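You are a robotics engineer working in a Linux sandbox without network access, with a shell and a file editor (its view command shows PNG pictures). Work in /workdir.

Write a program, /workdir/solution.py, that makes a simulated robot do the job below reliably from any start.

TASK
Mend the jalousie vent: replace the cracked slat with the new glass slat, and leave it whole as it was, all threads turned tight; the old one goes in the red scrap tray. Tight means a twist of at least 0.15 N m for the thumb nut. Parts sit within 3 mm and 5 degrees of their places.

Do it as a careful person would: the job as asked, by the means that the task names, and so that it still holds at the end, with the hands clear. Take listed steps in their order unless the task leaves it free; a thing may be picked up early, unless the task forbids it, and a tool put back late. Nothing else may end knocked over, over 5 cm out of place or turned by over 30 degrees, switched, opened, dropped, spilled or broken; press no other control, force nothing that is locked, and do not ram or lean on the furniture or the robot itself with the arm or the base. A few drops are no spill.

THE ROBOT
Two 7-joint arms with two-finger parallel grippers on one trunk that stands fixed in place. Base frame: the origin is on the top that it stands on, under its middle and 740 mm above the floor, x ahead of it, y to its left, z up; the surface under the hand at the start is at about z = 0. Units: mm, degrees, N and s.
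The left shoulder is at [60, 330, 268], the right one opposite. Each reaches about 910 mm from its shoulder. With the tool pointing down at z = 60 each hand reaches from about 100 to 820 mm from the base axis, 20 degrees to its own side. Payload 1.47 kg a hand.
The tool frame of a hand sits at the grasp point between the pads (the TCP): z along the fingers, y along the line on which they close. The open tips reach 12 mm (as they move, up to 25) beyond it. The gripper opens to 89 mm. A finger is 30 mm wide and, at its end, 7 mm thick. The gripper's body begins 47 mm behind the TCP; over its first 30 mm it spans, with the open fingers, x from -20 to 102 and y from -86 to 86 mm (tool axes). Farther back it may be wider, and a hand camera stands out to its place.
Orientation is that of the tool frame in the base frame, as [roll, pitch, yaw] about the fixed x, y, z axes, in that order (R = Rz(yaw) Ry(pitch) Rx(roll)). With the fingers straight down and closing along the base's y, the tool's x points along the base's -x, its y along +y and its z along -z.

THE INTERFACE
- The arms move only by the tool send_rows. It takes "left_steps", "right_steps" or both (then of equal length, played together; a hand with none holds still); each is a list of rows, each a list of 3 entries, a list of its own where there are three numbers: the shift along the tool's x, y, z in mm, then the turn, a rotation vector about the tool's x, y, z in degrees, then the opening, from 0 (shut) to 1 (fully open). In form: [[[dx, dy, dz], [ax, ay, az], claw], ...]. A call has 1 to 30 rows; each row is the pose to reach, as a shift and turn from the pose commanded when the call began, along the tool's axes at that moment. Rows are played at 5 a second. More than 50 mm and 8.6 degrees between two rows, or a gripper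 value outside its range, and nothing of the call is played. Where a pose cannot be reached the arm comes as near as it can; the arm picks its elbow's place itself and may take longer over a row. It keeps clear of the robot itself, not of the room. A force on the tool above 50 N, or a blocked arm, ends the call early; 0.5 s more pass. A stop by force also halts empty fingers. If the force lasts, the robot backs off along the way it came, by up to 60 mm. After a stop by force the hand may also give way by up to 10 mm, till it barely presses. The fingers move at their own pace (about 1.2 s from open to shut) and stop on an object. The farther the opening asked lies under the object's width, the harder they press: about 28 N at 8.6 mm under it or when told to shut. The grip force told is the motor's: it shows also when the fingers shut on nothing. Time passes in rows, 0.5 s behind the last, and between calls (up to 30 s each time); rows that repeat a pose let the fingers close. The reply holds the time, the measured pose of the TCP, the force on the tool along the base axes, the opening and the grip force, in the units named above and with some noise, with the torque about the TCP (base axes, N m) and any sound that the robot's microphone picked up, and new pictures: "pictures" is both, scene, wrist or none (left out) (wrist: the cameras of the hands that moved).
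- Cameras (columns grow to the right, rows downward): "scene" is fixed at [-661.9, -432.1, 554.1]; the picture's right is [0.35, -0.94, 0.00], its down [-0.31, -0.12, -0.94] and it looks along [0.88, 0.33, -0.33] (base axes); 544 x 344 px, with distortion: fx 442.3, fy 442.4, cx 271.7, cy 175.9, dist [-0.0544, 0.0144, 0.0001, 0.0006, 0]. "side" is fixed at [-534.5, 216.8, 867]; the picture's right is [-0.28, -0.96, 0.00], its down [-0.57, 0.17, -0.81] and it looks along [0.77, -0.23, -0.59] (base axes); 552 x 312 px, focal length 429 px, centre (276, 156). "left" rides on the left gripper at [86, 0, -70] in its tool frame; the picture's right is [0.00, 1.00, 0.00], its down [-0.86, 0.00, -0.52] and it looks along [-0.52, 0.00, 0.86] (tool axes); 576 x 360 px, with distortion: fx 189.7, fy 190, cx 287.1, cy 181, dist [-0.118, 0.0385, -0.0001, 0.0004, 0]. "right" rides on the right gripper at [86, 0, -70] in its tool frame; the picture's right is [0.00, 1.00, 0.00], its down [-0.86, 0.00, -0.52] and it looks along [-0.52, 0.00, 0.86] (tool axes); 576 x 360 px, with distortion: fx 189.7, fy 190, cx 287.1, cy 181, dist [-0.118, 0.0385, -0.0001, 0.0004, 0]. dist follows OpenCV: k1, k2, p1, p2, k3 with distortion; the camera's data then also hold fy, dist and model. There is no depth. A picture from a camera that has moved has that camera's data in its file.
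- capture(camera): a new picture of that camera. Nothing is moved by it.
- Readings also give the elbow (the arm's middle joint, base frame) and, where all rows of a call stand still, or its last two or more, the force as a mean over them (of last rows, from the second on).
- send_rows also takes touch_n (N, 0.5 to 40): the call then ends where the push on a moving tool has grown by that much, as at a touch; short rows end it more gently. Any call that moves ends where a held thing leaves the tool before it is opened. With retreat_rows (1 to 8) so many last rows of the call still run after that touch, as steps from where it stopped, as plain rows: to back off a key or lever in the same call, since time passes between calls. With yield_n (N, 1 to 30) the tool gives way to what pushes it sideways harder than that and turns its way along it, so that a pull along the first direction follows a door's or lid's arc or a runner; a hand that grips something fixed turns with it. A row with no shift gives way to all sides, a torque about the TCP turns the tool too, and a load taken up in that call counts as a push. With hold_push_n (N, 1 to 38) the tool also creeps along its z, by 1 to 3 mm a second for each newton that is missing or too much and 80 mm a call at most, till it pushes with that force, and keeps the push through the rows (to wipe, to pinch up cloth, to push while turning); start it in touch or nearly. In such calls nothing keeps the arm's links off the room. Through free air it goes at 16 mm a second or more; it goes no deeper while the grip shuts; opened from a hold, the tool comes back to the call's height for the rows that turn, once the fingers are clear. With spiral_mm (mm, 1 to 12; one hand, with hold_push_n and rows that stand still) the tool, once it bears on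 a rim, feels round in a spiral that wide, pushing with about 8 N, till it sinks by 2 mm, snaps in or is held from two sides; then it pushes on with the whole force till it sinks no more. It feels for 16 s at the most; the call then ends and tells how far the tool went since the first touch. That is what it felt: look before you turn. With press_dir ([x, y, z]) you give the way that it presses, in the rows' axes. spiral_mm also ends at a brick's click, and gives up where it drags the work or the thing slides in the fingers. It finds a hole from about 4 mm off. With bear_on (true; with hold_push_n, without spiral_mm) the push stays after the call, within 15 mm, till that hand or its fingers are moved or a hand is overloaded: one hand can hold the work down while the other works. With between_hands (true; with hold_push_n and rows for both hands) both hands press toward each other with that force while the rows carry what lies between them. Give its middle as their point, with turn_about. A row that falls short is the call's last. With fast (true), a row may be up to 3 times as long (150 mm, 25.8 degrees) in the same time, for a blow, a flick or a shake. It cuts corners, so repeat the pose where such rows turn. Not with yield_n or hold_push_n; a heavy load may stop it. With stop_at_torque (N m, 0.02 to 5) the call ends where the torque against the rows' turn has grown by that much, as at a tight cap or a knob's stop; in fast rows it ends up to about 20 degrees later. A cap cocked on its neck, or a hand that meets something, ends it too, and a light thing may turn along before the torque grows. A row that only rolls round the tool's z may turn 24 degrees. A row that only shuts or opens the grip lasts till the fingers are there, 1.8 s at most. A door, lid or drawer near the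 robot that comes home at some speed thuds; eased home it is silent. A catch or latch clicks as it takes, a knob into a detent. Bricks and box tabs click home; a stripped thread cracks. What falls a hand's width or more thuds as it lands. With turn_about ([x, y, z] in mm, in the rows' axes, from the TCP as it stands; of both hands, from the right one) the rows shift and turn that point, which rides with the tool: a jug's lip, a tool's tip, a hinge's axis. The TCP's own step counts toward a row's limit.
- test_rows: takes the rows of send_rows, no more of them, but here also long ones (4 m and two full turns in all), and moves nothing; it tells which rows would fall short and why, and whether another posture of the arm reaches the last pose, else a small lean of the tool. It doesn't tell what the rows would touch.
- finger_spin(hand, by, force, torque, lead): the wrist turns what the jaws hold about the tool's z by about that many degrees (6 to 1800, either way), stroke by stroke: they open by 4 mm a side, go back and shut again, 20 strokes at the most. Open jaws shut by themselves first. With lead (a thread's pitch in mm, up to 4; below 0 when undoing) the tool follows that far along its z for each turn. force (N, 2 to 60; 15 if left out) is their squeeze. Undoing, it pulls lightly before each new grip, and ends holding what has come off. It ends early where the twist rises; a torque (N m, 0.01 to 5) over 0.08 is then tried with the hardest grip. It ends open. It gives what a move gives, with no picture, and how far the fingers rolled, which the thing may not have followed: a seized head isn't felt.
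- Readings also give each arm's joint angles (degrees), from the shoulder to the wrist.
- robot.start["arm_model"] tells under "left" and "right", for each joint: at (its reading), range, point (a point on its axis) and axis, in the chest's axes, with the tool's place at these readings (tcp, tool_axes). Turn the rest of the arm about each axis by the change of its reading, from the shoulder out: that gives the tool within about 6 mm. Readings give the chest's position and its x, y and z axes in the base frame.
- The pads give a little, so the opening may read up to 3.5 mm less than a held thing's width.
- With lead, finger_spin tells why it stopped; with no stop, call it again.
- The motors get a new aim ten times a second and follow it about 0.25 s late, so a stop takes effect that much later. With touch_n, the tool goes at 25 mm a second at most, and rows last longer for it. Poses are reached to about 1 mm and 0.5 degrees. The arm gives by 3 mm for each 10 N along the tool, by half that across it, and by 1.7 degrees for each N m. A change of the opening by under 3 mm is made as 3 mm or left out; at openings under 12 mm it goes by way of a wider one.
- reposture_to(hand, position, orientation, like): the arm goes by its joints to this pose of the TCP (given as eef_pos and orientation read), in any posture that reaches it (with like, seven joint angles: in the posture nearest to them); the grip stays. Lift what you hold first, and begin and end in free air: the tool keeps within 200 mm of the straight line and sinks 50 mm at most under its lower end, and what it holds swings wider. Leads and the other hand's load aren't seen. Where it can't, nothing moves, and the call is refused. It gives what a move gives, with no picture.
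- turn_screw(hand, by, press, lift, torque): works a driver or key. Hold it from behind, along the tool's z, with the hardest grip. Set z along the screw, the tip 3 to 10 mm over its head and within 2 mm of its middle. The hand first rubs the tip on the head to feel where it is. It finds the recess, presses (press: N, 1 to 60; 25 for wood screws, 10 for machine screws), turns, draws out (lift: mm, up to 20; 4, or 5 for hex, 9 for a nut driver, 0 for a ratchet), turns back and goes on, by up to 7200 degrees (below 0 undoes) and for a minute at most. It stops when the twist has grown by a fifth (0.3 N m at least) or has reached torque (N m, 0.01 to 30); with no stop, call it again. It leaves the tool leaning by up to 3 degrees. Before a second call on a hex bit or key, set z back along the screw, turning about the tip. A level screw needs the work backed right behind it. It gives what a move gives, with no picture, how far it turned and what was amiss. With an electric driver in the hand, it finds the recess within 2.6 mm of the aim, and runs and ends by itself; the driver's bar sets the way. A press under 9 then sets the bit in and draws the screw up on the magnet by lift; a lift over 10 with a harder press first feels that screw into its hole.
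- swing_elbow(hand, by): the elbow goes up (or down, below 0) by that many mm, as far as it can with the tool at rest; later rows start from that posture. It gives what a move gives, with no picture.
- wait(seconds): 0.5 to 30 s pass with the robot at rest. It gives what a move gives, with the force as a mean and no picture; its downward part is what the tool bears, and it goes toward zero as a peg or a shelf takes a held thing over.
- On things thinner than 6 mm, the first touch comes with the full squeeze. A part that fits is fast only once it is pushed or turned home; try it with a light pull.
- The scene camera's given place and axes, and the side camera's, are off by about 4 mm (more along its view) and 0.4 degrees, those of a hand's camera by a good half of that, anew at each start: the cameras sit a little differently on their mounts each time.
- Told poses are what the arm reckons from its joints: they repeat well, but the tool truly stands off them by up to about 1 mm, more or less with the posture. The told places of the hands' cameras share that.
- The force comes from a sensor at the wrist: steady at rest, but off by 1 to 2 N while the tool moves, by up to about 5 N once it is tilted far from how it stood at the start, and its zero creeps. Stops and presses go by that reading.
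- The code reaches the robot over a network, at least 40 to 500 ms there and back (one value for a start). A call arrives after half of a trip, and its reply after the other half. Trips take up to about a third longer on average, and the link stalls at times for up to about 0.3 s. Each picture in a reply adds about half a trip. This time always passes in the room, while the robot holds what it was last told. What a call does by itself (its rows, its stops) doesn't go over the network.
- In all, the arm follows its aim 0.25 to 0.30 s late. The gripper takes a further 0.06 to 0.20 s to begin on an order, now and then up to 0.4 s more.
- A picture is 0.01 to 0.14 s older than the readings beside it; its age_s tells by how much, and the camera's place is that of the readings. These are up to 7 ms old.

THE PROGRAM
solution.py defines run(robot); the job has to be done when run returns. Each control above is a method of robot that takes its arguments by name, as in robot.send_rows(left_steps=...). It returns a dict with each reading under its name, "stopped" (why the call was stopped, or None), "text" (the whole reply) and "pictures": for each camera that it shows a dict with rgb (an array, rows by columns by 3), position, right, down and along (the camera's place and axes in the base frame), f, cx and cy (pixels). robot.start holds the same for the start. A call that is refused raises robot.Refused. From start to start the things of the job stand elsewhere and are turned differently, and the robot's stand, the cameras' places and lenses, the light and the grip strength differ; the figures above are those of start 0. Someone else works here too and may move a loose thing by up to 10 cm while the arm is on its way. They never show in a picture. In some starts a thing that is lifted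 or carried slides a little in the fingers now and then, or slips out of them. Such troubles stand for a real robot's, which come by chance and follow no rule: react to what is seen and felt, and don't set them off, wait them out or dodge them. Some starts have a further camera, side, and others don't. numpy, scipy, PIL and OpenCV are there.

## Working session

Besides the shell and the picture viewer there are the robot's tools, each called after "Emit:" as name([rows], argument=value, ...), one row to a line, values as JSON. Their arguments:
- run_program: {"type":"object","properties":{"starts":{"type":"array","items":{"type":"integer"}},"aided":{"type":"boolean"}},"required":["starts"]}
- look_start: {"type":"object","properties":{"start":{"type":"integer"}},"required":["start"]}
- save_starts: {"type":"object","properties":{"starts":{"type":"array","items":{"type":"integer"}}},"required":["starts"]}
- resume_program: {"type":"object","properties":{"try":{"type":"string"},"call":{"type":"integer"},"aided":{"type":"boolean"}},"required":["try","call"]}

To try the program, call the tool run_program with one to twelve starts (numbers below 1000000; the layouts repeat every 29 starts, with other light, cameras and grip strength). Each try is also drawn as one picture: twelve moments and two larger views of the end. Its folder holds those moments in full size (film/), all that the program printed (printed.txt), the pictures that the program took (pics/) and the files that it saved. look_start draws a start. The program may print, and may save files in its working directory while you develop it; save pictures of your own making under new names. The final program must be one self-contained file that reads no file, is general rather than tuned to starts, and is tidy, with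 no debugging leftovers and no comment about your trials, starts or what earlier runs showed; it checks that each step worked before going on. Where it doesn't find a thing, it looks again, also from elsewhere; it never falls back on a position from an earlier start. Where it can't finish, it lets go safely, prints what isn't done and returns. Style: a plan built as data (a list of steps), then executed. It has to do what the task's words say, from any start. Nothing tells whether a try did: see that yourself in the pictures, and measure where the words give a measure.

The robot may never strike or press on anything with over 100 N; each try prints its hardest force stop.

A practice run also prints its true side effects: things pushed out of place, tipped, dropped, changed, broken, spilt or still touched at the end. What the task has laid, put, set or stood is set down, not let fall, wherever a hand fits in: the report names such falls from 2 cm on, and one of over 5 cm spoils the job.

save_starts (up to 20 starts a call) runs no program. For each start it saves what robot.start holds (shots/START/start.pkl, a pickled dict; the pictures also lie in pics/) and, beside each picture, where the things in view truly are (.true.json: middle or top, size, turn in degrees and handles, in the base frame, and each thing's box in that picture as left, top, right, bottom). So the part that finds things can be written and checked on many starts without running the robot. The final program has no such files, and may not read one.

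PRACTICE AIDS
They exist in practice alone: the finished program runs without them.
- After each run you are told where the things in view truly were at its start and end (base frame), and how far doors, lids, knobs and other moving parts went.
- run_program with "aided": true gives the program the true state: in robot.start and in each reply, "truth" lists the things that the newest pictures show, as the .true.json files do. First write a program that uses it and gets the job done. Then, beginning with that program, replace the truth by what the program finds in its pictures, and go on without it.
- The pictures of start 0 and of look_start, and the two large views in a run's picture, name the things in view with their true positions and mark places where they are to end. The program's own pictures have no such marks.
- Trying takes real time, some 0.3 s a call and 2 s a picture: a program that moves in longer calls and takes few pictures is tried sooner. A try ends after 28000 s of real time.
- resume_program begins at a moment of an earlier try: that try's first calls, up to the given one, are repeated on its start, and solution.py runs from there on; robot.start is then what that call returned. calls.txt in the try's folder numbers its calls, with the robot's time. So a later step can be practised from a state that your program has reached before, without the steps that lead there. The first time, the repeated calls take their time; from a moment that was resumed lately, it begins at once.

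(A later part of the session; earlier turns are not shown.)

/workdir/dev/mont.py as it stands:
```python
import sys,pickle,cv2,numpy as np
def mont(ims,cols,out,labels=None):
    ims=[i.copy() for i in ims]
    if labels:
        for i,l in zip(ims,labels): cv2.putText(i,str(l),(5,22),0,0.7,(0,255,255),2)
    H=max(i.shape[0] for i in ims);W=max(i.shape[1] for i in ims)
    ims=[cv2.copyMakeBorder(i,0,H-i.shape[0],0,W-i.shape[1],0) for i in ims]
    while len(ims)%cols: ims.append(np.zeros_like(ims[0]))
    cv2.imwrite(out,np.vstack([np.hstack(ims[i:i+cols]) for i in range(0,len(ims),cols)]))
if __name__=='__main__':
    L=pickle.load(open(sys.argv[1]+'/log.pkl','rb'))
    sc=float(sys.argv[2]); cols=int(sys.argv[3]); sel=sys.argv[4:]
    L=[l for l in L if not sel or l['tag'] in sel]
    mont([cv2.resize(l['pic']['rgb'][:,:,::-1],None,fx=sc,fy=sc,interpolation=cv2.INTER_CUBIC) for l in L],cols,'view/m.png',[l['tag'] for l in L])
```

```bash
cd /workdir; cat src/26_things.py src/28_scene.py; cat dev/vis.py
```

```text
# ---------------------------------------------------------------- the things of the job

FULL_OPENING = 89.0
PAD = 17.0


@dataclasses.dataclass(eq=False)
class Kind:
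    """What a thing looks like and the room it takes. Its origin is at its foot."""
    solids: list
    body: Boxes
    turns: int = 2
    snug: bool = True

    def __post_init__(self):
        self.alike = [turn(z=360 * k / self.turns) for k in range(self.turns)]
        self.skin = np.concatenate([
            carry(middle, lattice(*(np.linspace(-0.5, 0.5, 2 + int(length / 35)) * length for length in size)))
            for middle, size in self.body.boxes])


@dataclasses.dataclass(eq=False)
class Part(Kind):
    """A kind of thing that the hands move. A grasp is the tool's pose in the part's frame. The odd grasps are for
    a part that lies anyhow, and the rests are the leans that it may then be set down with, the best first."""
    size: tuple = ()
    slack: float = 18.0
    flips: bool = True
    reversing_cost: float = 0.0
    grasps: tuple = ()
    odd_grasps: tuple = ()
    rests: tuple = ()

    def __post_init__(self):
        super().__post_init__()
        self.middle = shift(z=self.size[2] / 2)
        self.alike += [alike @ shift(z=self.size[2]) @ DOWN for alike in self.alike if self.flips]

    def either_way(self, pose):
        """The poses that look the same as this one, each with its cost."""
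        return [(pose @ alike, self.reversing_cost * (k > 0)) for k, alike in enumerate(self.alike)]

    def width(self, grasp):
        return round(float(self.size[np.argmax(np.abs(grasp[:3, 1]))]), 1)

    def approach(self, grasp):
        return min(self.width(grasp) + self.slack, FULL_OPENING - 2)

    def squeeze(self, grasp):
        return self.width(grasp) - 9 if self.width(grasp) > 21 else 0.0


def block(length, width, top, x=0.0, y=0.0):
    return shift(x, y, top / 2), vec(length, width, top)


def grasp_at(height, offset=0.0, lean=0.0):
    """The tool's pose when the pads, leaning within the x-z plane, lie on the point at that height."""
    return shift(offset, 0, height) @ turn(y=lean) @ shift(z=PAD) @ DOWN


SIDES = (-1, 1)
STUD_OFFSET, STUD_TOP, POST_TOP, BAR_TOP, THREAD = 145.0, 107.0, 80.5, 92.5, 6.5
SLAT_SEATS = [shift(29.3 + 55 * k, 0, 44.3) @ turn(y=30.9) @ turn(z=90) @ shift(z=-37.5) for k in range(-2, 2)]
RAILS = ([block(320, 9.2, 46, y=83.4 * side) for side in SIDES]
         + [block(29.7, 152, 45.3, x=145.15 * side) for side in SIDES])
STUDS = [block(width, width, top, x=STUD_OFFSET * side) for side in SIDES for width, top in ((14, POST_TOP), (5, STUD_TOP))]
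TRAY_WALLS = ([block(110, 185, 4)] + [block(4, 185, 35, x=53 * side) for side in SIDES]
              + [block(110, 4, 35, y=90.5 * side) for side in SIDES])
BOARD = shift(y=-94) @ turn(x=60) @ shift(y=150), vec(422, 301, 3)

FRAME = Kind([Solid("white", *rail, top_only=True) for rail in RAILS], Boxes(RAILS + STUDS), turns=1)
HOLDER = Kind([], Boxes([block(70, 100, 34)]))
TRAY = Kind([Solid("red", *block(110, 185, 35))], Boxes(TRAY_WALLS))
LEAFLET = Kind([Solid("white", *BOARD)], Boxes([BOARD, block(420, 190, 6)]), turns=1)

NUT = Part(
    [Solid("yellow", shift(z=10), (27.7, 27.7, 11), sides=20)], Boxes([block(22, 22, 15.5)]), turns=12,
    size=(27.7, 27.7, 15.5), flips=False, grasps=(grasp_at(11),),
    odd_grasps=tuple(grasp_at(height, offset * side, lean * side) for side in SIDES for height, offset, lean in (
        (13, 0, 20), (16, 3, 45), (14, 3, 65), (0, 0, 115), (0, 0, 135))),
    rests=tuple(turn(y=lean) for lean in (0, -20, 20, -90, 90)))
BAR = Part(
    [Solid("brown", *block(320, 22, 12))], Boxes([block(320, 22, 12)]), snug=False,
    size=(320, 22, 12), reversing_cost=4.0, grasps=tuple(side @ grasp_at(10.5, 62) for side in (turn(), turn(z=180))),
    odd_grasps=tuple(across @ grasp_at(height, offset, lean) for across, height in ((turn(), 10.5), (shift(z=6) @ turn(x=90), 7))
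                     for offset in (-100, -62, -20, 20, 62, 100) for lean in (0, math.copysign(25, offset))),
    rests=tuple(turn(x=lean) for lean in (0, -45, 45)))
SLAT = Part(
    [Solid("glass", *block(150, 6, 75))], Boxes([block(150, 6, 75)]), size=(150, 6, 75), slack=12.0,
    grasps=tuple(grasp_at(64, offset, lean) for offset in (0, -25, 25, -45, 45)
                 for lean in (0, -20, 20, -40, 40, -55, 55) if offset * lean >= 0),
    odd_grasps=tuple(grasp_at(height, offset * side, lean * side) for side in SIDES for height, offset, leans in (
        (64, 45, (-20, -40)), (66, 66, (-25, 0, 25, 45, 65, 90, 115)), (37.5, 66, (45, 70, 90))) for lean in leans)
    + tuple(shift(z=37.5) @ turn(x=90) @ grasp_at(height, offset, lean) for offset in (-64, -35, 0, 35, 64)
            for height, lean in ((0, 0), (-6, 0), (-3, -25), (-3, 25))),
    rests=(turn(x=90), turn(x=-90), turn(x=50), turn(x=-50), turn(x=50) @ turn(y=90), turn(x=50) @ turn(y=-90)))


class Thing:
    """A thing, which lies on the table or rides on its bearer: another thing or a hand. Unless found, it has no pose."""

    def __init__(self, name, kind, local=None, bearer=None):
        self.name, self.kind, self.local, self.bearer, self.place, self.last_seen = name, kind, local, bearer, None, None

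    @property
    def pose(self):
        if self.bearer is None:
            return self.local
        return None if self.bearer.pose is None else self.bearer.pose @ self.local

    @property
    def grasp(self):
        return inverse(self.local)

    def rest(self, pose, bearer=None, place=None):
        self.local, self.bearer, self.place = pose if bearer is None else inverse(bearer.pose) @ pose, bearer, place

    def lose(self):
        self.last_seen = self.pose
        self.rest(None)


# ---------------------------------------------------------------- where the things are

WHOLE_TABLE = vec(0, -680), vec(1020, 680)
# How far off a thing may be, in mm and degrees: seen from close by, held in the jaws, and come to rest in its seat.
CLOSE_BY = vec(6, 6, 0.7, 0.1, 0.1, 3)
IN_JAWS = vec(3, 0.2, 1, 0.2, 4, 0.2)
IN_SEAT = vec(3, 3, 3, 3, 3, 3)
ANYHOW = vec(15, 15, 15, 25, 25, 25)


class Scene:
    """The things of the job, and what the pictures tell of their places."""

    def __init__(self):
        self.frame, self.holder = Thing("vent", FRAME), Thing("slat holder", HOLDER)
        self.tray, self.leaflet = Thing("scrap tray", TRAY), Thing("leaflet", LEAFLET)
        self.slats = [Thing("slat", SLAT, seat, self.frame) for seat in SLAT_SEATS]
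        self.things = [self.frame, self.tray, self.leaflet, self.holder, *self.slats,
                       Thing("new slat", SLAT, shift(z=10) @ turn(z=90), self.holder),
                       Thing("keeper bar", BAR, shift(z=POST_TOP), self.frame),
                       Thing("first nut", NUT, shift(-STUD_OFFSET, 0, BAR_TOP), self.frame),
                       Thing("second nut", NUT, shift(STUD_OFFSET, 0, BAR_TOP), self.frame)]

    def __getitem__(self, name):
        return next(thing for thing in self.things if thing.name == name)

    def standing(self):
        return [thing for thing in self.things if thing.bearer is None and thing.pose is not None]

    def riders(self, bearer):
        return [thing for thing in self.things if thing.bearer is bearer and thing.kind.snug]

    def boxes(self, *but):
        return sum((thing.kind.body.at(thing.pose) for thing in self.things if thing.pose is not None and thing not in but), Boxes())

    def shape_of(self, thing):
        solids = thing.kind.solids + [solid.at(rider.local) for rider in self.riders(thing) for solid in rider.kind.solids]
        own = sum((rider.kind.body.at(rider.local) for rider in self.things if rider.bearer is thing), thing.kind.body)
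        return Shape(solids, 360 / thing.kind.turns, own if thing.kind is not TRAY else Boxes())

    def others(self, thing, colour=None):
        """The boxes of all but this thing and what it bears; with a colour, of the parts that are of it."""
        return self.boxes(*(other for other in self.things if thing in (other, other.bearer)
                            or colour and not (isinstance(other.kind, Part) and other.kind.solids[0].colour == colour)))

    def measure(self, thing, pose, views, spread, reaches=(6, 3, 2), **options):
        return fit(self.shape_of(thing), pose, views, spread, reaches, self.others(thing), **options)

    def find(self, thing, views, low, high):
        """The best fit for a thing that stands on the table between two corners, or None."""
        shape, others, fits = self.shape_of(thing), self.others(thing), []
        for pose, score in search(shape, views, low, high, 10, 4, others):
            found = fit(shape, pose, views, ON_TABLE, (10, 6, 4, 3), others)
            if score > 0.12 and found.support > 0.15 and found.agreeing > 15:
                fits.append((score * found.support, len(fits), found))
        return max(fits)[-1] if fits else None

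    def find_all(self, views):
        """Looks for the things that aren't found yet. Tells whether none is missing."""
        for thing in (self.frame, self.tray, self.leaflet, self.holder):
            found = thing.local is None and self.find(thing, views, *WHOLE_TABLE)
            if found:
                thing.local = found.pose
        return len(self.standing()) == 4

    def silhouettes(self, thing, shape, views, around):
        return Silhouettes(shape, views, self.others(thing), self.others(thing, shape.solids[0].colour), around)

    def best_fit(self, thing, shape, starts, silhouettes, spread):
        """Fits the edges from each of the starts. The first counts unless another fills the silhouettes clearly better."""
        fits = [fit(shape, start, silhouettes.views, spread, (8, 4, 3, 2), silhouettes.others) for start in starts]
        for found, area, fill in zip(fits, *silhouettes.rate(np.array([found.pose for found in fits]))):
            found.area, found.fill = area, fill
        return max(fits, key=lambda found: found.area * (1.06 if found is fits[0] else 1))

    def confirm(self, part, view):
        """The fit of a part close to where it is taken to be."""
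        shape = self.shape_of(part)
        return self.best_fit(part, shape, [part.pose], self.silhouettes(part, shape, [view], part.pose[:3, 3]), IN_SEAT)

    def follow(self, thing, view, far=False):
        """Measures a thing on the table anew from close by; with far, it may have been moved. Tells whether it is seen."""
        shape, starts = self.shape_of(thing), [levelled(thing.pose)]
        if thing is self.frame:
            found = far and self.find(thing, [view], thing.pose[:2, 3] - 130, thing.pose[:2, 3] + 130)
            starts += [found.pose] if found and apart(found.pose, thing.pose)[1] < 60 else []
            found = max((self.measure(thing, start, [view], CLOSE_BY, (10, 5, 3, 2)) for start in starts), key=lambda one: one.support)
        else:
            silhouettes = self.silhouettes(thing, shape, [view], thing.pose[:3, 3])
            if far:
                seeds = np.array([shift(*offset) @ starts[0] for offset in lattice(*[np.arange(-108, 109, 12)] * 2, 0)])
                starts += silhouettes.climb(seeds, ON_TABLE, resting=False)
            found = self.best_fit(thing, shape, starts, silhouettes, CLOSE_BY)
        if found.convincing:
            thing.local = found.pose
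        return found.convincing

    def follow_in_jaws(self, part, view):
        """Measures how a held part has slid along the pads and turned between them."""
        pads = part.bearer.pose @ shift(z=PAD)
        grip = inverse(pads) @ part.pose
        shape = Shape([solid.at(grip) for solid in part.kind.solids])
        starts = [pads @ shift(x=along) for along in (0, -16, -8, 8, 16)]
        found = self.best_fit(part, shape, starts, self.silhouettes(part, shape, [view], pads[:3, 3]), IN_JAWS)
        if found.convincing:
            part.rest(found.pose @ grip, part.bearer)

    def find_lost(self, part, views, around, reach):
        """The pose of a part that lies anyhow within reach of that point, or None."""
        shape = Shape([solid.at(inverse(part.kind.middle)) for solid in part.kind.solids])
        silhouettes, random = self.silhouettes(part, shape, views, around), np.random.default_rng(0)
        across = np.arange(-reach, reach, 9)
        spots = lattice(across + around[0], across + around[1], np.arange(6, 125, 12)).reshape(len(across), -1, 3)
        shown = sum(shown for _, shown in silhouettes.look_up(spots)).ravel() - spots[..., 2].ravel() / 400
        spots = spots.reshape(-1, 3)[np.argsort(-shown)[:int(part.kind.size[0] * 2)]]
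        sixes = random.normal(size=(4000, 6)) * vec(3, 3, 3, 12, 12, 0)
        sixes[:, 3] = np.where(random.random(len(sixes)) < 0.5, sixes[:, 3], random.uniform(-180, 180, len(sixes)))
        seeds = np.array([flat(*spot[:2], random.uniform(0, 360), spot[2]) for spot in random.choice(spots, len(sixes))]) @ nudges(sixes)
        found = self.best_fit(part, shape, silhouettes.climb(seeds, ANYHOW * (1, 1, 1, 1, *[min(1, 100 / part.kind.size[0])] * 2), resting=True),
                              silhouettes, IN_SEAT)
        return found.pose @ inverse(part.kind.middle) if found.fill > 0.4 and found.area > part.kind.size[0] * 3 else None

    def taped_slat(self, views):
        """The slat that is marked as cracked by blue tape, or None."""
        face = lattice(np.linspace(-65, 65, 40), 0, np.linspace(35, 73, 12))
        blue = [np.sum(evidence(views, "blue", carry(slat.pose, face), self.boxes(slat))) for slat in self.slats]
        second, first = sorted(blue)[-2:]
        return self.slats[np.argmax(blue)] if first > 2 * second + 2 else None
import pickle,sys,time,glob,os,json
os.environ['OMP_NUM_THREADS']='1'; os.environ['OPENBLAS_NUM_THREADS']='1'
sys.path.insert(0,'/workdir/dev'); sys.path.insert(0,'/workdir')
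from mont import mont
from lay2 import truth
exec(open('/workdir/dev/clean.py').read())
np.set_printoptions(precision=2,suppress=True,linewidth=170)
def toolpose(r,h):
    T=np.eye(4); T[:3,:3]=Rotation.from_euler('xyz',r[h+'_orientation'],degrees=True).as_matrix(); T[:3,3]=r[h+'_eef_pos']; return T
def logview(l,mount=np.eye(4)):
    h=l['cam']
    hb=gripper_boxes(l['read'][h+'_finger_gap']).at(toolpose(l['read'],h)) if h in('left','right') else None
    v=View(l['pic'],mount,hb)
    if 'camera' in l: v.pose=l['camera']
    return v
def draw(v,items,mount=np.eye(4),sc=2,reach=2,hb=Boxes()):
    im=cv2.resize(v.rgb[:,:,::-1].astype(np.uint8),None,fx=sc,fy=sc,interpolation=cv2.INTER_CUBIC)
    for shape,pose in items:
        pts,found,out,w=match_edges(shape,pose,v,v.pose@mount,hb,reach)
        px=v.project(carry(pose,pts),v.pose@mount)[0]
        for p,f,o,ww in zip(px,found,out,w):
            c=(0,255,0) if ww>.3 and abs((p-f)@o)<1 else (0,0,255) if ww>.3 else (255,0,255)
            cv2.circle(im,tuple(np.rint(((p+.5)*sc-.5)*16).astype(int)),16,c,-1,cv2.LINE_AA,4)
    return im
def load(r):
    L=pickle.load(open(f'/workdir/runs/{r}/log.pkl','rb'))
    for l in L:
        if 'camera' not in l:
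            if l.get('fits'): l['camera']=l['fits'][-1]['camera']
            elif l.get('jaws'): l['camera']=l['jaws']['camera']
    return L
```

```bash
cd /workdir; cat src/32_hand.py src/50_places.py
```

```text
# ---------------------------------------------------------------- the hands

MOST_ROWS = 30
GIVE = vec(0.15, 0.15, 0.3)


class Trouble(Exception):
    """Something didn't go as it should."""


@dataclasses.dataclass
class Exit:
    """How a hand gets out from among the things: the way, how far along it, its jaws if empty, and its force when free."""
    way: np.ndarray
    end: np.ndarray
    opening: float
    force: np.ndarray


def finger_tip(gap):
    return 25 - 13 * np.clip((gap - 45) / 44, 0, 1) ** 2


def gripper_boxes(gap):
    """The parts of the gripper that hide things from its own camera, in the tool frame."""
    tip = finger_tip(gap)
    return Boxes([(shift(z=-79), vec(48, 120, 66))]
                 + [(shift(0, side * (gap / 2 + 8), tip - 30), vec(33, 18.5, 62)) for side in SIDES]
                 + [(shift(0, side * (gap / 2 + 24), tip - 72), vec(34, 50, 44)) for side in SIDES])


def finger_balls(gap):
    """Balls that cover the fingers, in the tool frame: x, y, z, the radius, and the room wanted around it."""
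    one = [(x, y, z, radius, room) for x in (-10, 10)
           for y, z, radius, room in ((3.5, 20.5, 4.5, 3), (7.5, 3, 8, 5), (7.5, -15, 8, 5))]
    one += [(0, 12, -38, 16, 8), (0, 32, -60, 20, 10)]
    return np.array([(x, side * (gap / 2 + y), z + finger_tip(gap) - 25, *rest) for side in SIDES for x, y, z, *rest in one])


def room_between_grippers(part, held, taken):
    """The room that a gripper which opens round the part has beside the one that holds it."""
    holding, taking = (np.r_[HAND_BALLS, finger_balls(gap)[:, :4]] for gap in (part.kind.width(held), part.kind.approach(taken)))
    gaps = spatial.distance.cdist(carry(held, holding[:, :3]), carry(taken, taking[:, :3]))
    return np.min(gaps - holding[:, 3:] - taking[:, 3])


class Hand:
    """One hand: its newest readings, what it holds, and its moves."""

    def __init__(self, robot, name):
        self.robot, self.name, self.arm = robot, name, Arm(robot.start, name)
        self.opening, self.load, self.mount, self.parked, self.exit = FULL_OPENING, None, np.eye(4), None, None
        self.note(robot.start)

    def note(self, reply):
        self.pose = shift(*reply[f"{self.name}_eef_pos"])
        self.pose[:3, :3] = Rotation.from_euler("xyz", reply[f"{self.name}_orientation"], degrees=True).as_matrix()
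        self.joints, self.force, self.moment = (
            vec(*reply[f"{self.name}_{key}"]) for key in ("joint angles", "wrist_force", "moment"))
        self.gap = reply[f"{self.name}_finger_gap"]

    def check(self, reply, may_stop=False):
        """Takes in a move's reply. Tells whether a touch or a twist that was asked for has ended it."""
        self.note(reply)
        self.parked, stopped = None, reply["stopped"] or ""
        if self.load and self.gap < self.load.kind.width(self.load.grasp) - 4:
            lost, self.load = self.load, None
            lost.lose()
            raise Trouble(f"the {lost.name} slipped out of the fingers")
        if stopped and not (may_stop and any(words in stopped for words in ("asked", "sank"))):
            raise Trouble(f"the {self.name} hand {stopped}")
        return bool(stopped)

    def send(self, rows, **options):
        steps = [[row[:3].tolist(), row[3:].tolist(), self.opening / FULL_OPENING] for row in rows]
        return self.robot.send_rows(**{f"{self.name}_steps": steps}, **options)

    def play(self, rows, **options):
        """Plays the rows. If they fall short, it goes back, so that the arm stands where it was told to."""
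        reply = self.send(rows, **options)
        if "out of reach" in reply["text"] and not reply["stopped"]:
            self.check(self.send([six_of(inverse(nudge(rows[-1])) @ nudge(row)) for row in rows[-2::-1] + [np.zeros(6)]]))
            raise Trouble(f"the {self.name} arm falls short")
        return self.check(reply, may_stop=bool(options))

    def move(self, goal, pace=20.0, **options):
        """Goes straight to the goal, by pace mm a row."""
        step = six_of(inverse(self.pose) @ goal)
        count = math.ceil(max(min(np.linalg.norm(step[:3]) / pace, MOST_ROWS), np.linalg.norm(step[3:]) / 7, 1))
        return self.play([step * (k + 1) / count for k in range(count)], **options)

    def settle(self, goal):
        """Corrects the small misses that friction in the joints leaves."""
        for share in (1, 0.7, 0.6, 0.5):
            miss = six_of(inverse(self.pose) @ goal)
            if np.linalg.norm(miss[:3]) < 0.35 and np.linalg.norm(miss[3:]) < 0.15:
                return
            self.move(self.pose @ nudge(miss * share), pace=5)

    def roll(self, degrees, lead=0.0, pace=24.0, aside=vec(0, 0, 0), **options):
        """Rolls about the tool's z, going along it by lead mm a turn. The first row only sets the jaws."""
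        step = np.r_[aside + lead * degrees / 360 * UP, 0, 0, degrees]
        count = math.ceil(max(abs(degrees) / pace, np.linalg.norm(step[:3]) / 0.5, 1))
        return self.play([step * k / count for k in range(count + 1)], **options)

    def strain_from(self, rest):
        """How far the force that has grown since it read rest bends the tool aside, along the tool's axes."""
        return (self.force - rest) @ self.pose[:3, :3] * GIVE

    def set_jaws(self, opening):
        if opening != self.opening:
            self.opening = opening
            self.play([np.zeros(6)])

    def feels(self, part, grasp):
        return abs(self.gap - part.kind.width(grasp)) < 3.5

    def expect_between_jaws(self, part, grasp):
        if not self.feels(part, grasp):
            part.lose()
            raise Trouble(f"the jaws shut to {self.gap:.0f} mm, not on the {part.name}")

    def take(self, part, seat, grasp):
        """Notes that the hand holds the part, which the jaws have centred and lined up."""
        along, _, deeper = (inverse(self.pose) @ seat @ grasp)[:3, 3]
        part.rest(self.pose @ shift(along, 0, deeper) @ inverse(grasp), self)
        self.load = part

    def let_go(self, place=None, seat=None):
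        """Opens the jaws. Without a place, the part has to be found again."""
        part, opening = self.load, self.load.kind.approach(self.load.grasp)
        self.load = None
        if place:
            part.rest(seat, place.base, place)
        else:
            part.lose()
        self.set_jaws(opening)

    def feel_for_hole(self, push, radius):
        self.play([np.zeros(6)] * 2, hold_push_n=push, spiral_mm=radius)

    def repose(self, pose, joints):
        angles = Rotation.from_matrix(pose[:3, :3]).as_euler("xyz", degrees=True)
        self.check(self.robot.reposture_to(hand=self.name, position=pose[:3, 3].tolist(),
                                           orientation=angles.tolist(), like=joints.tolist()))

    def look(self):
        picture = self.robot.capture(camera=self.name)["pictures"][self.name]
        return View(picture, self.mount, gripper_boxes(self.gap).at(self.pose))


# ---------------------------------------------------------------- the places of the parts

class Place:
    """Where a part sits on its base. The tool waits depth mm out of the seat, and aims anew near mm out of it."""
    kind, depth, near, loose = None, 60.0, 8.0, 0.0

    def __init__(self, scene, base=None, seat=None):
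        self.scene, self.base, self.seat = scene, base, seat

    def seats(self, hand, part):
        """The poses that the part may be given here, each with its cost."""
        return part.kind.either_way(self.base.pose @ self.seat)

    def grasps(self, part):
        return part.kind.grasps

    def way(self):
        return UP if self.seat is None else (self.base.pose @ self.seat)[:3, 2]

    def lanes_in(self, part, seat, grasp, cost=0.0):
        return [Lane(seat, grasp, self.way() @ seat[:3, :3], self.depth, cost)]

    def lanes_out(self, part, seat, grasp, cost):
        return self.lanes_in(part, seat, grasp, cost)

    def follow(self, anchor, view, far):
        return self.scene.follow(anchor, view, far)

    def height(self, part, lane):
        return (part.pose[:3, 3] - lane.seat[:3, 3]) @ lane.way

    def lower(self, hand, lane, height, pace=1.5, touch=3.0):
        """Moves the held part toward that height over its seat. Tells whether it touched something on the way."""
        return hand.move(lane.out(height) @ hand.load.grasp, pace, touch_n=touch)

    def expect_seated(self, part, lane, within):
        if self.height(part, lane) > within:
            raise Trouble(f"the {part.name} stops {self.height(part, lane):.0f} mm short of its seat")

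    def free(self, hand, part, lane):
        """With the open jaws around the part: makes it the hand's load."""
        hand.set_jaws(part.kind.squeeze(lane.grasp))
        hand.expect_between_jaws(part, lane.grasp)
        hand.take(part, lane.seat, lane.grasp)

    def enter(self, hand, part, lane):
        """With the part held near its seat: seats it and lets go."""
        if not self.lower(hand, lane, -10):
            raise Trouble(f"nothing bears the {part.name}")
        self.expect_seated(part, lane, within=10)
        hand.let_go(self, lane.seat)

    def shows(self, part, view):
        """Whether the view shows the part where it was put."""
        found = self.scene.confirm(part, view)
        return (found.convincing or found.support > 0.2) and np.all(np.less(apart(part.pose, found.pose), (5, 8)))

    def holds(self, part, pose):
        """The part's pose in this place, if a part found in that pose has fallen into it, or else None."""
        if part.kind is not self.kind or any(thing.place is self for thing in self.scene.things):
            return None
        seat = self.base.pose @ self.seat
        for alike in part.kind.alike:
            x, y, z, *lean = six_of(inverse(seat) @ pose @ alike)
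            if math.hypot(x, y) < 4 and abs(z - self.loose) < 5 and np.linalg.norm(lean) < (25 if part.kind is NUT else 4):
                return seat @ shift(z=self.loose)
        return None


class Holder(Place):
    """The slot that the new slat stands in."""
    kind, depth = SLAT, 55.0


class Anywhere(Place):
    """Where a part has fallen. It is drawn out the way that it catches least on the other things."""

    def grasps(self, part):
        return part.kind.grasps + part.kind.odd_grasps

    def lanes_out(self, part, seat, grasp, cost):
        tool = seat @ grasp
        if tool[2, 2] > 0:
            return []
        upward = unit(UP - tool[2, 1] * tool[:3, 1] - 0.1 * tool[:3, 2])
        skin, others, lanes = carry(seat, part.kind.skin), self.scene.others(part), []
        for way, depth in itertools.product((upward, -tool[:3, 2]), (60.0, 110.0)):
            path = np.r_[np.linspace(0, depth, 7)[:, None] * way, depth * way + vec(25, 50)[:, None] * UP]
            sunk = np.maximum(-others.distance(skin + path[:, None]), 0)
            snag = np.maximum(sunk - sunk[0], 0).sum() / 10
            lanes.append(Lane(seat, grasp, way @ seat[:3, :3], depth, cost + snag + depth / 300))
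        return [min(lanes[:2], key=lambda lane: lane.cost), min(lanes[2:], key=lambda lane: lane.cost)]

    def follow(self, anchor, view, far):
        found = self.scene.confirm(anchor, view)
        return found.fill > 0.3 and apart(anchor.pose, found.pose)[0] < 12


class Ground(Place):
    """A level surface. A part that the tool can't set on it squarely is set down leaning, and eased down."""

    def lay_down(self, hand, part, lane, place=None, seat=None):
        self.lower(hand, lane, -3)
        self.expect_seated(part, lane, within=14)
        hand.let_go(place, seat)
        hand.set_jaws(min(hand.opening + 8, FULL_OPENING))
        closing = hand.pose[:3, 1]
        hand.move(shift(*unit(UP - closing * closing[2]) * 26) @ hand.pose, pace=3, touch_n=8)


class Table(Ground):
    """Any free spot on the table, near the vent."""

    def __init__(self, scene, planner):
        super().__init__(scene)
        self.planner = planner

    def seats(self, hand, part):
        frame, tray = self.scene.frame.pose, self.scene.tray
        spots = carry(frame, lattice(np.arange(-480, 481, 30), np.arange(-480, 481, 30), 0))
        spots = spots[np.abs(np.linalg.norm(spots - hand.arm.shoulder * (1, 1, 0), axis=1) - 440) < 220]
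        yaws = yaw_of(frame) + np.arange(0, 360, 90 if part.kind is NUT else 30)
        lying = lattice(np.linspace(-0.5, 0.5, 9) * part.kind.size[0], vec(-0.5, 0, 0.5) * max(part.kind.size[1:]), 0)
        outlines = np.array([carry(turn(z=yaw), lying) for yaw in yaws])
        points = spots[:, None, None] + outlines
        room = np.min([self.scene.boxes(part).distance(points), tray.kind.body.at(tray.pose).distance(points) - 60,
                       beyond_balls(points, self.planner.fixed) - 20], axis=(0, -1))
        beyond = self.planner.beyond_table(spots[:, None, None] + 0.7 * outlines).max(axis=-1)
        far = np.linalg.norm(spots - part.pose[:3, 3], axis=1)[:, None]
        costs = np.maximum(70 - room, 0) / 40 + np.maximum(beyond + 40, 0) / 40 + far / 300
        costs[(room < 18) | (beyond > 0)] = math.inf
        best = np.column_stack(np.unravel_index(np.argsort(costs, axis=None)[:300], costs.shape))
        return [(flat(*spots[i, :2], yaws[k]), costs[i, k]) for i, k in best if costs[i, k] < math.inf]

    def lanes_in(self, part, seat, grasp, cost=0.0):
        lanes = []
        for rank, rest in enumerate(part.kind.rests):
            lean = tilt_of(rest @ grasp @ DOWN)
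            if lean < 68 and len(lanes) < 2:
                skin = carry(rest, part.kind.skin)
                foot = np.r_[skin.mean(axis=0)[:2], skin[:, 2].min() - (lean > 30) * 3]
                lanes += super().lanes_in(part, seat @ shift(*-foot) @ rest, grasp, cost + rank)
                if lean < 30:
                    break
        return lanes

    def lanes_out(self, part, seat, grasp, cost):
        return super().lanes_in(part, seat, grasp, cost)

    def enter(self, hand, part, lane):
        if part.kind is SLAT or abs(lane.seat[2, 2]) < 0.98:
            self.lay_down(hand, part, lane)
        else:
            super().enter(hand, part, lane)
            part.local = levelled(lane.seat)

    def shows(self, part, view):
        return self.scene.follow(part, view)

    def holds(self, part, pose):
        lying = min((pose @ flip for flip in part.kind.alike[::part.kind.turns]), key=tilt_of)
        return levelled(lying) if part.kind is not SLAT and tilt_of(lying) < 12 and abs(lying[2, 3]) < 4 else None


class Tray(Ground):
    """A slat is stood on its edge by one long wall of the tray, leaning far over."""
    depth, near = 70.0, 12.0

    def seats(self, hand, part):
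        return [(self.base.pose @ side @ turn(z=yaw) @ shift(43 - 1.2 * abs(yaw), 0, 6.5 + lift) @ turn(y=-lean) @ turn(z=90) @ alike,
                 max(50 - lean, 0) / 10 + lift / 6 + abs(yaw) / 20)
                for side in TRAY.alike for alike in SLAT.alike for yaw in (0, -7, 7)
                for lean, lift in ((35, 0), (45, 0), (52, 0), (58, 8), (64, 16))]

    def enter(self, hand, part, lane):
        self.lay_down(hand, part, lane, self, self.base.pose @ flat(0, 0, 90, 7) @ turn(x=90) @ inverse(SLAT.middle))

    def shows(self, part, view):
        floor = carry(self.base.pose, lattice(np.linspace(-45, 45, 10), np.linspace(-80, 80, 17), 10))
        glass, red = (evidence([view], colour, floor, self.scene.boxes(part)).sum() for colour in ("glass", "red"))
        return glass > 0.3 * (glass + red)

    def holds(self, part, pose):
        x, y, z = np.abs((inverse(self.base.pose) @ pose @ part.kind.middle)[:3, 3])
        return pose if part.name == "cracked slat" and x < 30 and y < 40 and z < 30 else None


class Clips(Place):
    """The pair of clips on the rails that hold one slat."""
    kind, depth, near = SLAT, 90.0, 46.0

    def enter(self, hand, part, lane):
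        if not self.lower(hand, lane, 7, pace=2.5, touch=6):
            self.lower(hand, lane, -10, touch=5)
        self.expect_seated(part, lane, within=20)
        hand.let_go(self, lane.seat)


class Posts(Place):
    """The keeper bar rests on two posts, with their studs through its holes."""
    tips = STUD_TOP - POST_TOP
    kind, depth, near = BAR, tips + 35, tips + 4

    def enter(self, hand, part, lane):
        if self.lower(hand, lane, self.tips - 10, pace=1.2):
            hand.feel_for_hole(push=5, radius=3)
        if self.height(part, lane) > 2:
            self.lower(hand, lane, -5, touch=4)
        self.expect_seated(part, lane, within=7)
        hand.let_go(self, self.base.pose @ self.seat)


class Stud(Place):
    """A thumb nut on its stud. The hand turns it in strokes, and lets it guide where the next stroke begins."""
    tip = STUD_TOP - BAR_TOP
    kind, depth, near, loose = NUT, tip + 35, tip + 4, THREAD
    pitch, loose_jaws, tight, most_turns = 1.0, 38.0, 0.24, 12

    def lanes_in(self, part, seat, grasp, cost=0.0):
        straight = super().lanes_in(part, seat, grasp, cost)[0]
        return [dataclasses.replace(straight, sweep=sweep, cost=cost + 120 / sweep)
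                for sweep in (240, 168, 96, 48) if tilt_of(grasp @ DOWN) < 12]

    def stroke(self, hand, part, lane, degrees, **options):
        """Grips the nut and turns it. Tells whether the twist ended that, and how far the nut bends the tool aside."""
        rest, hand.opening = hand.force, part.kind.squeeze(lane.grasp)
        stopped = hand.roll(degrees, self.pitch, **options)
        hand.expect_between_jaws(part, lane.grasp)
        return stopped, hand.strain_from(rest)

    def swing_back(self, hand, part, degrees, aside=vec(0, 0, 0)):
        hand.opening = self.loose_jaws
        lower = (inverse(hand.pose) @ part.pose @ part.kind.grasps[0])[2, 3]
        hand.roll(degrees, aside=aside * (0.7, 0.7, 1) + lower * UP)

    def free(self, hand, part, lane):
        self.swing_back(hand, part, lane.sweep / 2)
        for _ in range(math.ceil(self.most_turns * 360 / lane.sweep)):
            rest = hand.force
            _, aside = self.stroke(hand, part, lane, -lane.sweep)
            turned = hand.pose
            hand.play([vec(0, 0, -1.5, 0, 0, 0)] * 2)
            if hand.strain_from(rest)[2] < 0.6 and not hand.move(raised(turned, 7), pace=1, touch_n=4):
                hand.take(part, self.base.pose @ self.seat @ shift(z=THREAD + 7), lane.grasp)
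                return
            part.local[2, 3] = min(part.local[2, 3] + self.pitch * lane.sweep / 360, BAR_TOP + THREAD)
            self.swing_back(hand, part, lane.sweep, np.r_[aside[:2], hand.strain_from(rest)[2]])
        raise Trouble(f"the {part.name} doesn't come off")

    def enter(self, hand, part, lane):
        self.lower(hand, lane, THREAD - 1.5, pace=1.2)
        if self.height(part, lane) > THREAD + 2:
            hand.feel_for_hole(push=4, radius=3)
        self.expect_seated(part, lane, within=THREAD + 2.5)
        hand.let_go(self, lane.out(THREAD))
        self.scene.follow(self.base, hand.look())
        hand.settle(part.pose @ part.kind.grasps[0])
        self.tighten(hand, part, lane)

    def tighten(self, hand, part, lane):
        """Turns till the twist stops a stroke, and proves that by a slow one that is stopped as well."""
        self.swing_back(hand, part, -lane.sweep / 2)
        stopped = False
        for _ in range(math.ceil(self.most_turns * 360 / lane.sweep)):
            start, proving = hand.pose, stopped
            degrees = min(lane.sweep, 48) if proving else lane.sweep
            stopped, aside = self.stroke(hand, part, lane, degrees, pace=4 if proving else 24, stop_at_torque=self.tight)
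            angle = wrap(six_of(inverse(start) @ hand.pose)[5] - degrees / 2) + degrees / 2
            part.local[2, 3] = max(part.local[2, 3] - self.pitch * angle / 360, BAR_TOP)
            if proving and stopped:
                if part.local[2, 3] > BAR_TOP + THREAD / 2:
                    raise Trouble(f"the {part.name} jams before it is down")
                part.local[2, 3] = BAR_TOP
                return
            self.swing_back(hand, part, -angle, aside)
        raise Trouble(f"the {part.name} doesn't get tight")
```

```bash
cd /workdir; cat src/60_worker.py; cat /tmp/fits.out
```

```text
# ---------------------------------------------------------------- choosing hands and grasps

DETOUR = 20.0


class Chooser:
    """Chooses the hand, the grasp and the lane for each leg of a part's way."""

    def __init__(self, scene, planner):
        self.scene, self.planner = scene, planner

    def rate(self, hand, part, lanes, **options):
        obstacles, openings = self.scene.boxes(part), [part.kind.approach(lane.grasp) for lane in lanes]
        rated = [self.planner.rate(hand, [lane for lane, own in zip(lanes, openings) if own == opening], opening, obstacles, **options)
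                 for opening in set(openings)]
        return sorted(itertools.chain(*rated), key=lambda lane: lane.cost)

    def puts(self, hand, part, target, grasps):
        """For each of the grasps that serves, by its identity, the best lane into the target."""
        seats = target.seats(hand, part)
        lanes = [lane for seat, cost in seats for grasp in grasps for lane in target.lanes_in(part, seat, grasp, cost)]
        return {id(lane.grasp): lane for lane in reversed(self.rate(hand, part, lanes))}

    def put(self, hand, part, target):
        return next(iter(self.puts(hand, part, target, [part.grasp]).values()), None)

    def takes(self, part, held, puts):
        """The grasps with which the other hand can take over a part that is held so, each with its cost, the best first."""
        options = []
        for grasp, alike in itertools.product(part.kind.grasps, part.kind.alike):
            room = room_between_grippers(part, held, alike @ grasp)
            if room > 16:
                onward = puts[id(grasp)].cost if id(grasp) in puts else DETOUR
                options.append((onward + max(35 - room, 0) / 8, alike, grasp))
        return sorted(options, key=lambda option: option[0])

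    def pick(self, part, target, preferred):
        """The hand and the lane to take the part with: if it can be, with a grasp that also puts it in its place."""
        lanes = [lane for seat, cost in part.kind.either_way(part.pose) for grasp in part.place.grasps(part)
                 for lane in part.place.lanes_out(part, seat, grasp, cost)]
        picks = {hand: self.rate(hand, part, lanes) for hand in self.planner.hands.values()}
        usual = list(part.kind.grasps) if part.kind is SLAT else []
        puts = {hand: self.puts(hand, part, target, {id(grasp): grasp for grasp in usual + [lane.grasp for lane in own[:25]]}.values())
                for hand, own in picks.items()}
        options = []
        for hand, lane in ((hand, lane) for hand, own in picks.items() for lane in own):
            cost = lane.cost + 0.5 * (hand is not preferred) + (abs(lane.grasp[0, 3]) + tilt_of(lane.grasp @ DOWN)) / 100
            if id(lane.grasp) in puts[hand]:
                cost += puts[hand][id(lane.grasp)].cost
            elif part.kind is SLAT:
                takes = self.takes(part, lane.grasp, puts[self.planner.other(hand)])
                cost += DETOUR / 2 + (takes[0][0] if takes else 2 * DETOUR)
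            else:
                cost += DETOUR + tilt_of(lane.grasp @ DOWN) / 15
            options.append((cost, hand, lane))
        if not options:
            raise Trouble(f"neither hand can take the {part.name}")
        return min(options, key=lambda option: option[0])[1:]

    def midair(self, giver, part, taken):
        """Poses for the held part, with their costs, in which each hand comes at it from its own side."""
        own, other = (carry(grasp, (0, 0, -170)) for grasp in (part.grasp, taken))
        middle, left = (part.grasp + taken)[:3, 3] / 2, unit(own - other) * giver.arm.side
        ahead = unit(np.cross(left, (own + other) / 2 - middle))
        meeting = np.eye(4)
        meeting[:3] = np.column_stack([ahead, left, np.cross(ahead, left), middle])
        choices = lattice((300, 390, 480), (-80, 0, 80), (110, 180, 260))
        poses = np.array([flat(x, y, yaw, z) @ turn(y=-lean) @ inverse(meeting)
                          for x, y, z in choices for yaw in (-30, 0, 30) for lean in (0, 35)])
        skins = carry_each(poses, part.kind.skin)
        room = np.minimum(self.scene.boxes(part).distance(skins), skins[..., 2]).min(axis=1)
        return [(pose, self.planner.hazard(skin) / 2) for pose, skin, free in zip(poses, skins, room) if free > 35]

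    def meeting(self, giver, part, target):
        """The lanes of the hand that holds the part out, and of the one that takes it on toward the target."""
        taker, options = self.planner.other(giver), []
        for onward, alike, grasp in self.takes(part, part.grasp, self.puts(taker, part, target, part.kind.grasps)):
            if options and onward > min(option[0] for option in options) - 2:
                break
            shows = [Lane(seat, part.grasp, -part.grasp[:3, 2], 50.0, cost) for seat, cost in self.midair(giver, part, alike @ grasp)]
            for show in self.rate(giver, part, shows)[:12]:
                takes = self.rate(taker, part, [Lane(show.seat @ alike, grasp, -grasp[:3, 2], 50.0)], other_joints=giver.arm.reach(show))
                options += [(onward + show.cost + take.cost, show, take) for take in takes]
        if not options:
            raise Trouble(f"the {part.name} can't be handed over")
        return min(options, key=lambda option: option[0])[1:]

    def viewpoint(self, hand, spot):
        """The best lane for the hand to roll its camera round over the spot, or None."""
        inward = unit((hand.arm.shoulder - spot) * (1, 1, 0))
        lanes = [Lane(flat(*(spot + inward * back)[:2], yaw, height), DOWN, UP, 0.0, (abs(back) + height) / 200, sweep=144)
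                 for back in (-150, -70, 0, 60, 120, 200) for height in (200, 260, 340) for yaw in range(0, 360, 30)]
        return next(iter(self.planner.rate(hand, lanes, hand.opening, self.scene.boxes())), None)


# ---------------------------------------------------------------- doing the job

SAFE_HEIGHT = 380.0
ATTEMPTS = 12


class Worker:
    """Moves parts from place to place, and puts right what goes amiss on the way."""

    def __init__(self, robot):
        self.robot, self.scene = robot, Scene()
        self.hands = {name: Hand(robot, name) for name in HANDS}
        self.hand = self.hands["right"]
        self.planner = Planner(self.scene, self.hands)
        self.choose = Chooser(self.scene, self.planner)
        self.places = {"table": Table(self.scene, self.planner), "scrap tray": Tray(self.scene, self.scene.tray)}
        for name, kind in (("first nut", Stud), ("second nut", Stud), ("keeper bar", Posts), ("new slat", Holder)):
            self.note_home(self.scene[name], kind)

    def note_home(self, part, kind):
        part.place = self.places[f"{part.name}'s seat"] = kind(self.scene, part.bearer, part.local.copy())

    def change_to(self, hand):
        self.planner.park(self.planner.other(hand))
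        self.hand = hand

    def park_both(self):
        try:
            self.planner.park(self.hands["left"])
        except Trouble:
            self.planner.park(self.hands["right"])
        for hand in self.hands.values():
            self.planner.park(hand)

    # Looking around

    def overviews(self):
        """Gives ever more views of the table: from the parked hands and the room, then from further ahead."""
        self.park_both()
        views = [View(self.robot.capture(camera=name)["pictures"][name])
                 for name in self.robot.start["pictures"] if name not in HANDS]
        views += [hand.look() for hand in self.hands.values()]
        yield views
        for hand in self.hands.values():
            hand.move(flat(500, 170 * hand.arm.side, -20 * hand.arm.side, 420) @ DOWN @ turn(y=30))
            views.append(hand.look())
            self.planner.park(hand)
        yield views

    def survey(self):
        for hand in self.hands.values():
            hand.move(raised(hand.pose, max(SAFE_HEIGHT - hand.pose[2, 3], 0)))
        if not any(self.scene.find_all(views) for views in self.overviews()):
            missing = [thing.name for thing in self.scene.things if thing.local is None]
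            if missing != ["leaflet"]:
                raise Trouble(f"the {' and the '.join(missing)} can't be found")

    def viewpoints(self, spot):
        """The hands that can look at the spot from close by, each with its lane, the best first."""
        options = [(hand, self.choose.viewpoint(hand, spot)) for hand in self.hands.values()]
        options = sorted((option for option in options if option[1]), key=lambda option: option[1].cost)
        if not options:
            raise Trouble("neither hand can get close enough to look")
        return options

    def look_around(self, hand, lane):
        """Views from three sides."""
        self.change_to(hand)
        self.planner.travel(hand, lane.joints)
        views = []
        for roll in (-0.5, 1, -0.5):
            hand.roll(roll * lane.sweep)
            views.append(hand.look())
        return views

    def inspect_vent(self):
        """Measures the vent with each hand, which also shows how its camera sits, and finds the cracked slat."""
        frame, all_views = self.scene.frame, []
        for hand, lane in reversed(self.viewpoints(frame.pose[:3, 3])):
            hand.mount = np.eye(4)
            views = self.look_around(hand, lane)
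            self.scene.follow(frame, views[-1], far=True)
            found = self.scene.measure(frame, levelled(frame.pose), views, ON_TABLE, (10, 6, 3, 2, 2), with_mount=True)
            if found.convincing:
                frame.local, hand.mount = found.pose, found.mount
                for view in views:
                    view.pose = view.told @ hand.mount
                all_views += views
        if not all_views:
            self.find_again(frame)
        slat = self.scene.taped_slat(all_views)
        if not slat:
            raise Trouble("no slat is seen to be cracked")
        slat.name = "cracked slat"
        self.note_home(slat, Clips)

    def find_again(self, thing):
        """For a thing that isn't where it was seen: looks for it all over the table, and has the step begun again."""
        self.get_clear()
        if isinstance(thing.kind, Part):
            thing.lose()
        else:
            sightings = (self.scene.find(thing, views, *WHOLE_TABLE) for views in self.overviews())
            thing.local = next((found.pose for found in sightings if found), thing.local)
        raise Trouble(f"the {thing.name} isn't where it was seen")

    def search_around(self, part, spot, reach):
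        views = self.look_around(*self.viewpoints(spot)[0])
        found = self.scene.measure(self.scene.frame, levelled(self.scene.frame.pose), views, ON_TABLE, (10, 6, 3, 2))
        if found.convincing:
            self.scene.frame.local = found.pose
        return self.scene.find_lost(part, views, spot, reach)

    def recover(self, part):
        """Finds a part that has got away, and notes the seat that it may have fallen into."""
        spot = (part.last_seen @ part.kind.middle)[:3, 3] * (1, 1, 0.3)
        pose = self.search_around(part, spot, 200)
        if pose is None:
            sightings = (self.scene.find_lost(part, views, vec(500, 0, 0), 650) for views in self.overviews())
            pose = next((pose for pose in sightings if pose is not None), None)
        if pose is not None and np.linalg.norm((pose @ part.kind.middle)[:2, 3] - spot[:2]) > 70:
            pose = self.search_around(part, (pose @ part.kind.middle)[:3, 3], 80)
        if pose is None:
            raise Trouble(f"the {part.name} can't be found")
        seats = ((place, place.holds(part, pose)) for place in self.places.values())
        place, seat = next((option for option in seats if option[1] is not None), (Anywhere(self.scene), pose))
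        part.rest(seat, place.base, place)

    # Moving a part

    def aim(self, place, anchor, lane, far=False):
        """Looks, and moves the lane's seat along with the thing that it lies on."""
        view = self.hand.look()
        if anchor:
            before, seat = anchor.pose, lane.seat
            if not place.follow(anchor, view, far):
                self.find_again(anchor)
            lane.seat = anchor.pose @ inverse(before) @ seat
            if np.any(np.greater(apart(seat, lane.seat), (20, 12) if far else (6, 4))):
                raise Trouble(f"the {anchor.name} has moved")
        if self.hand.load:
            self.scene.follow_in_jaws(self.hand.load, view)
            lane.grasp = self.hand.load.grasp

    def close_in(self, part, place, anchor, lane, distance):
        """Takes the tool down the lane by sight, to that distance from the seat."""
        hand = self.hand
        self.planner.travel(hand, lane.joints)
        self.aim(place, anchor, lane, far=True)
        hand.move(lane.tool(lane.depth))
        hand.exit = Exit(lane.way, hand.pose[:3, 3], part.kind.approach(lane.grasp), hand.force)
        if hand.move(lane.tool(distance), pace=4, touch_n=6):
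            raise Trouble("something is in the way")
        if anchor:
            self.aim(place, anchor, lane)
            hand.settle(lane.tool(distance))

    def get_clear(self):
        """Backs out of the lane that the hand is in. A part that sticks there is left there."""
        hand = self.hand
        if hand.exit is None:
            return
        way = hand.exit.way
        if not hand.load:
            hand.set_jaws(max(hand.opening, hand.exit.opening))
        for _ in range(4):
            start = hand.pose
            if not hand.move(shift(*way * ((hand.exit.end - start[:3, 3]) @ way)) @ start, pace=4, touch_n=7):
                hand.exit = None
                return
            if (hand.exit.force - hand.force) @ way > 6 or apart(start, hand.pose)[0] < 2:
                break
        hand.move(start, pace=2, touch_n=9)
        if hand.load:
            hand.let_go()
        raise Trouble(f"the {hand.name} hand is caught")

    def fetch(self, part, target):
        hand, lane = self.choose.pick(part, target, self.hand)
        self.change_to(hand)
        hand.set_jaws(part.kind.approach(lane.grasp))
        self.close_in(part, part.place, part.bearer or part, lane, 5)
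        if hand.move(lane.tool(0), pace=2, touch_n=5):
            hand.move(shift(*lane.way * 1.5) @ hand.pose)
        part.place.free(hand, part, lane)
        self.get_clear()

    def hand_over(self, part, target):
        giver, taker = self.hand, self.planner.other(self.hand)
        show, take = self.choose.meeting(giver, part, target)
        self.planner.travel(giver, giver.arm.reach(show))
        self.scene.follow_in_jaws(part, giver.look())
        take.seat = part.pose @ inverse(show.seat) @ take.seat
        taker.set_jaws(part.kind.approach(take.grasp))
        self.planner.travel(taker, take.joints)
        try:
            taker.settle(take.tool(take.depth))
            if taker.move(take.tool(0), pace=3, touch_n=5):
                raise Trouble(f"the {taker.name} hand doesn't get round the {part.name}")
            taker.settle(take.tool(0))
            taker.set_jaws(part.kind.squeeze(take.grasp))
            if not taker.feels(part, take.grasp):
                raise Trouble(f"the {taker.name} hand has missed the {part.name}")
            giver.let_go()
            taker.take(part, take.seat, take.grasp)
            self.hand = taker
        finally:
            empty = self.planner.other(self.hand)
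            empty.set_jaws(max(empty.opening, part.kind.approach(take.grasp)))
            empty.move(empty.pose @ shift(z=-take.depth), pace=5)
            self.planner.park(empty)

    def deliver(self, part, target):
        """Puts the held part in the target, if need be with the other hand or by way of the table."""
        for _ in range(3):
            lane = self.choose.put(self.hand, part, target)
            if lane or part.kind is not SLAT:
                break
            self.hand_over(part, target)
        if not lane:
            if target is not self.places["table"]:
                self.deliver(part, self.places["table"])
            raise Trouble(f"the {part.name} has to be taken anew")
        self.close_in(part, target, target.base, lane, target.near)
        target.enter(self.hand, part, lane)
        self.get_clear()
        if part.place is not target or not target.shows(part, self.hand.look()):
            if part.place:
                part.lose()
            raise Trouble(f"the {part.name} isn't seen in its place")

    def move_part(self, part, target):
        part, target = self.scene[part], self.places[target]
        if part.pose is None:
            self.recover(part)
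            if isinstance(target, Ground) and part.place is target:
                return
        if self.hand.load is not part:
            self.fetch(part, target)
        self.deliver(part, target)

    def finish(self):
        """Sets down what a hand still holds, and takes both hands clear."""
        if self.hand.load:
            self.deliver(self.hand.load, self.places["table"])
        self.park_both()

    def attempt(self, action, *arguments):
        """Does the action, and if it meets with trouble, again in other postures. Tells whether it got done."""
        self.planner.shunned.clear()
        for _ in range(ATTEMPTS):
            try:
                self.get_clear()
                action(self, *arguments)
                return True
            except (Trouble, self.robot.Refused) as trouble:
                print(f"  trouble: {trouble}")
                self.planner.shunned.append((self.hand, self.hand.joints))
        return False


PLAN = [
    ("find the vent, the new slat and the scrap tray", Worker.survey),
    ("find the cracked slat", Worker.inspect_vent),
    ("undo the first thumb nut", Worker.move_part, "first nut", "table"),
    ("undo the second thumb nut", Worker.move_part, "second nut", "table"),
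    ("take the keeper bar off", Worker.move_part, "keeper bar", "table"),
    ("lay the cracked slat in the scrap tray", Worker.move_part, "cracked slat", "scrap tray"),
    ("fit the new slat", Worker.move_part, "new slat", "cracked slat's seat"),
    ("put the keeper bar back", Worker.move_part, "keeper bar", "keeper bar's seat"),
    ("tighten the first thumb nut", Worker.move_part, "first nut", "first nut's seat"),
    ("tighten the second thumb nut", Worker.move_part, "second nut", "second nut's seat"),
]


def run(robot):
    worker = Worker(robot)
    for number, (words, *step) in enumerate(PLAN):
        print(words)
        if not worker.attempt(*step):
            print("Not done: " + "; ".join(words for words, *_ in PLAN[number:]) + ".")
            break
    else:
        print("The vent is mended.")
    if not worker.attempt(Worker.finish):
        print("Not done: take the hands clear.")
```

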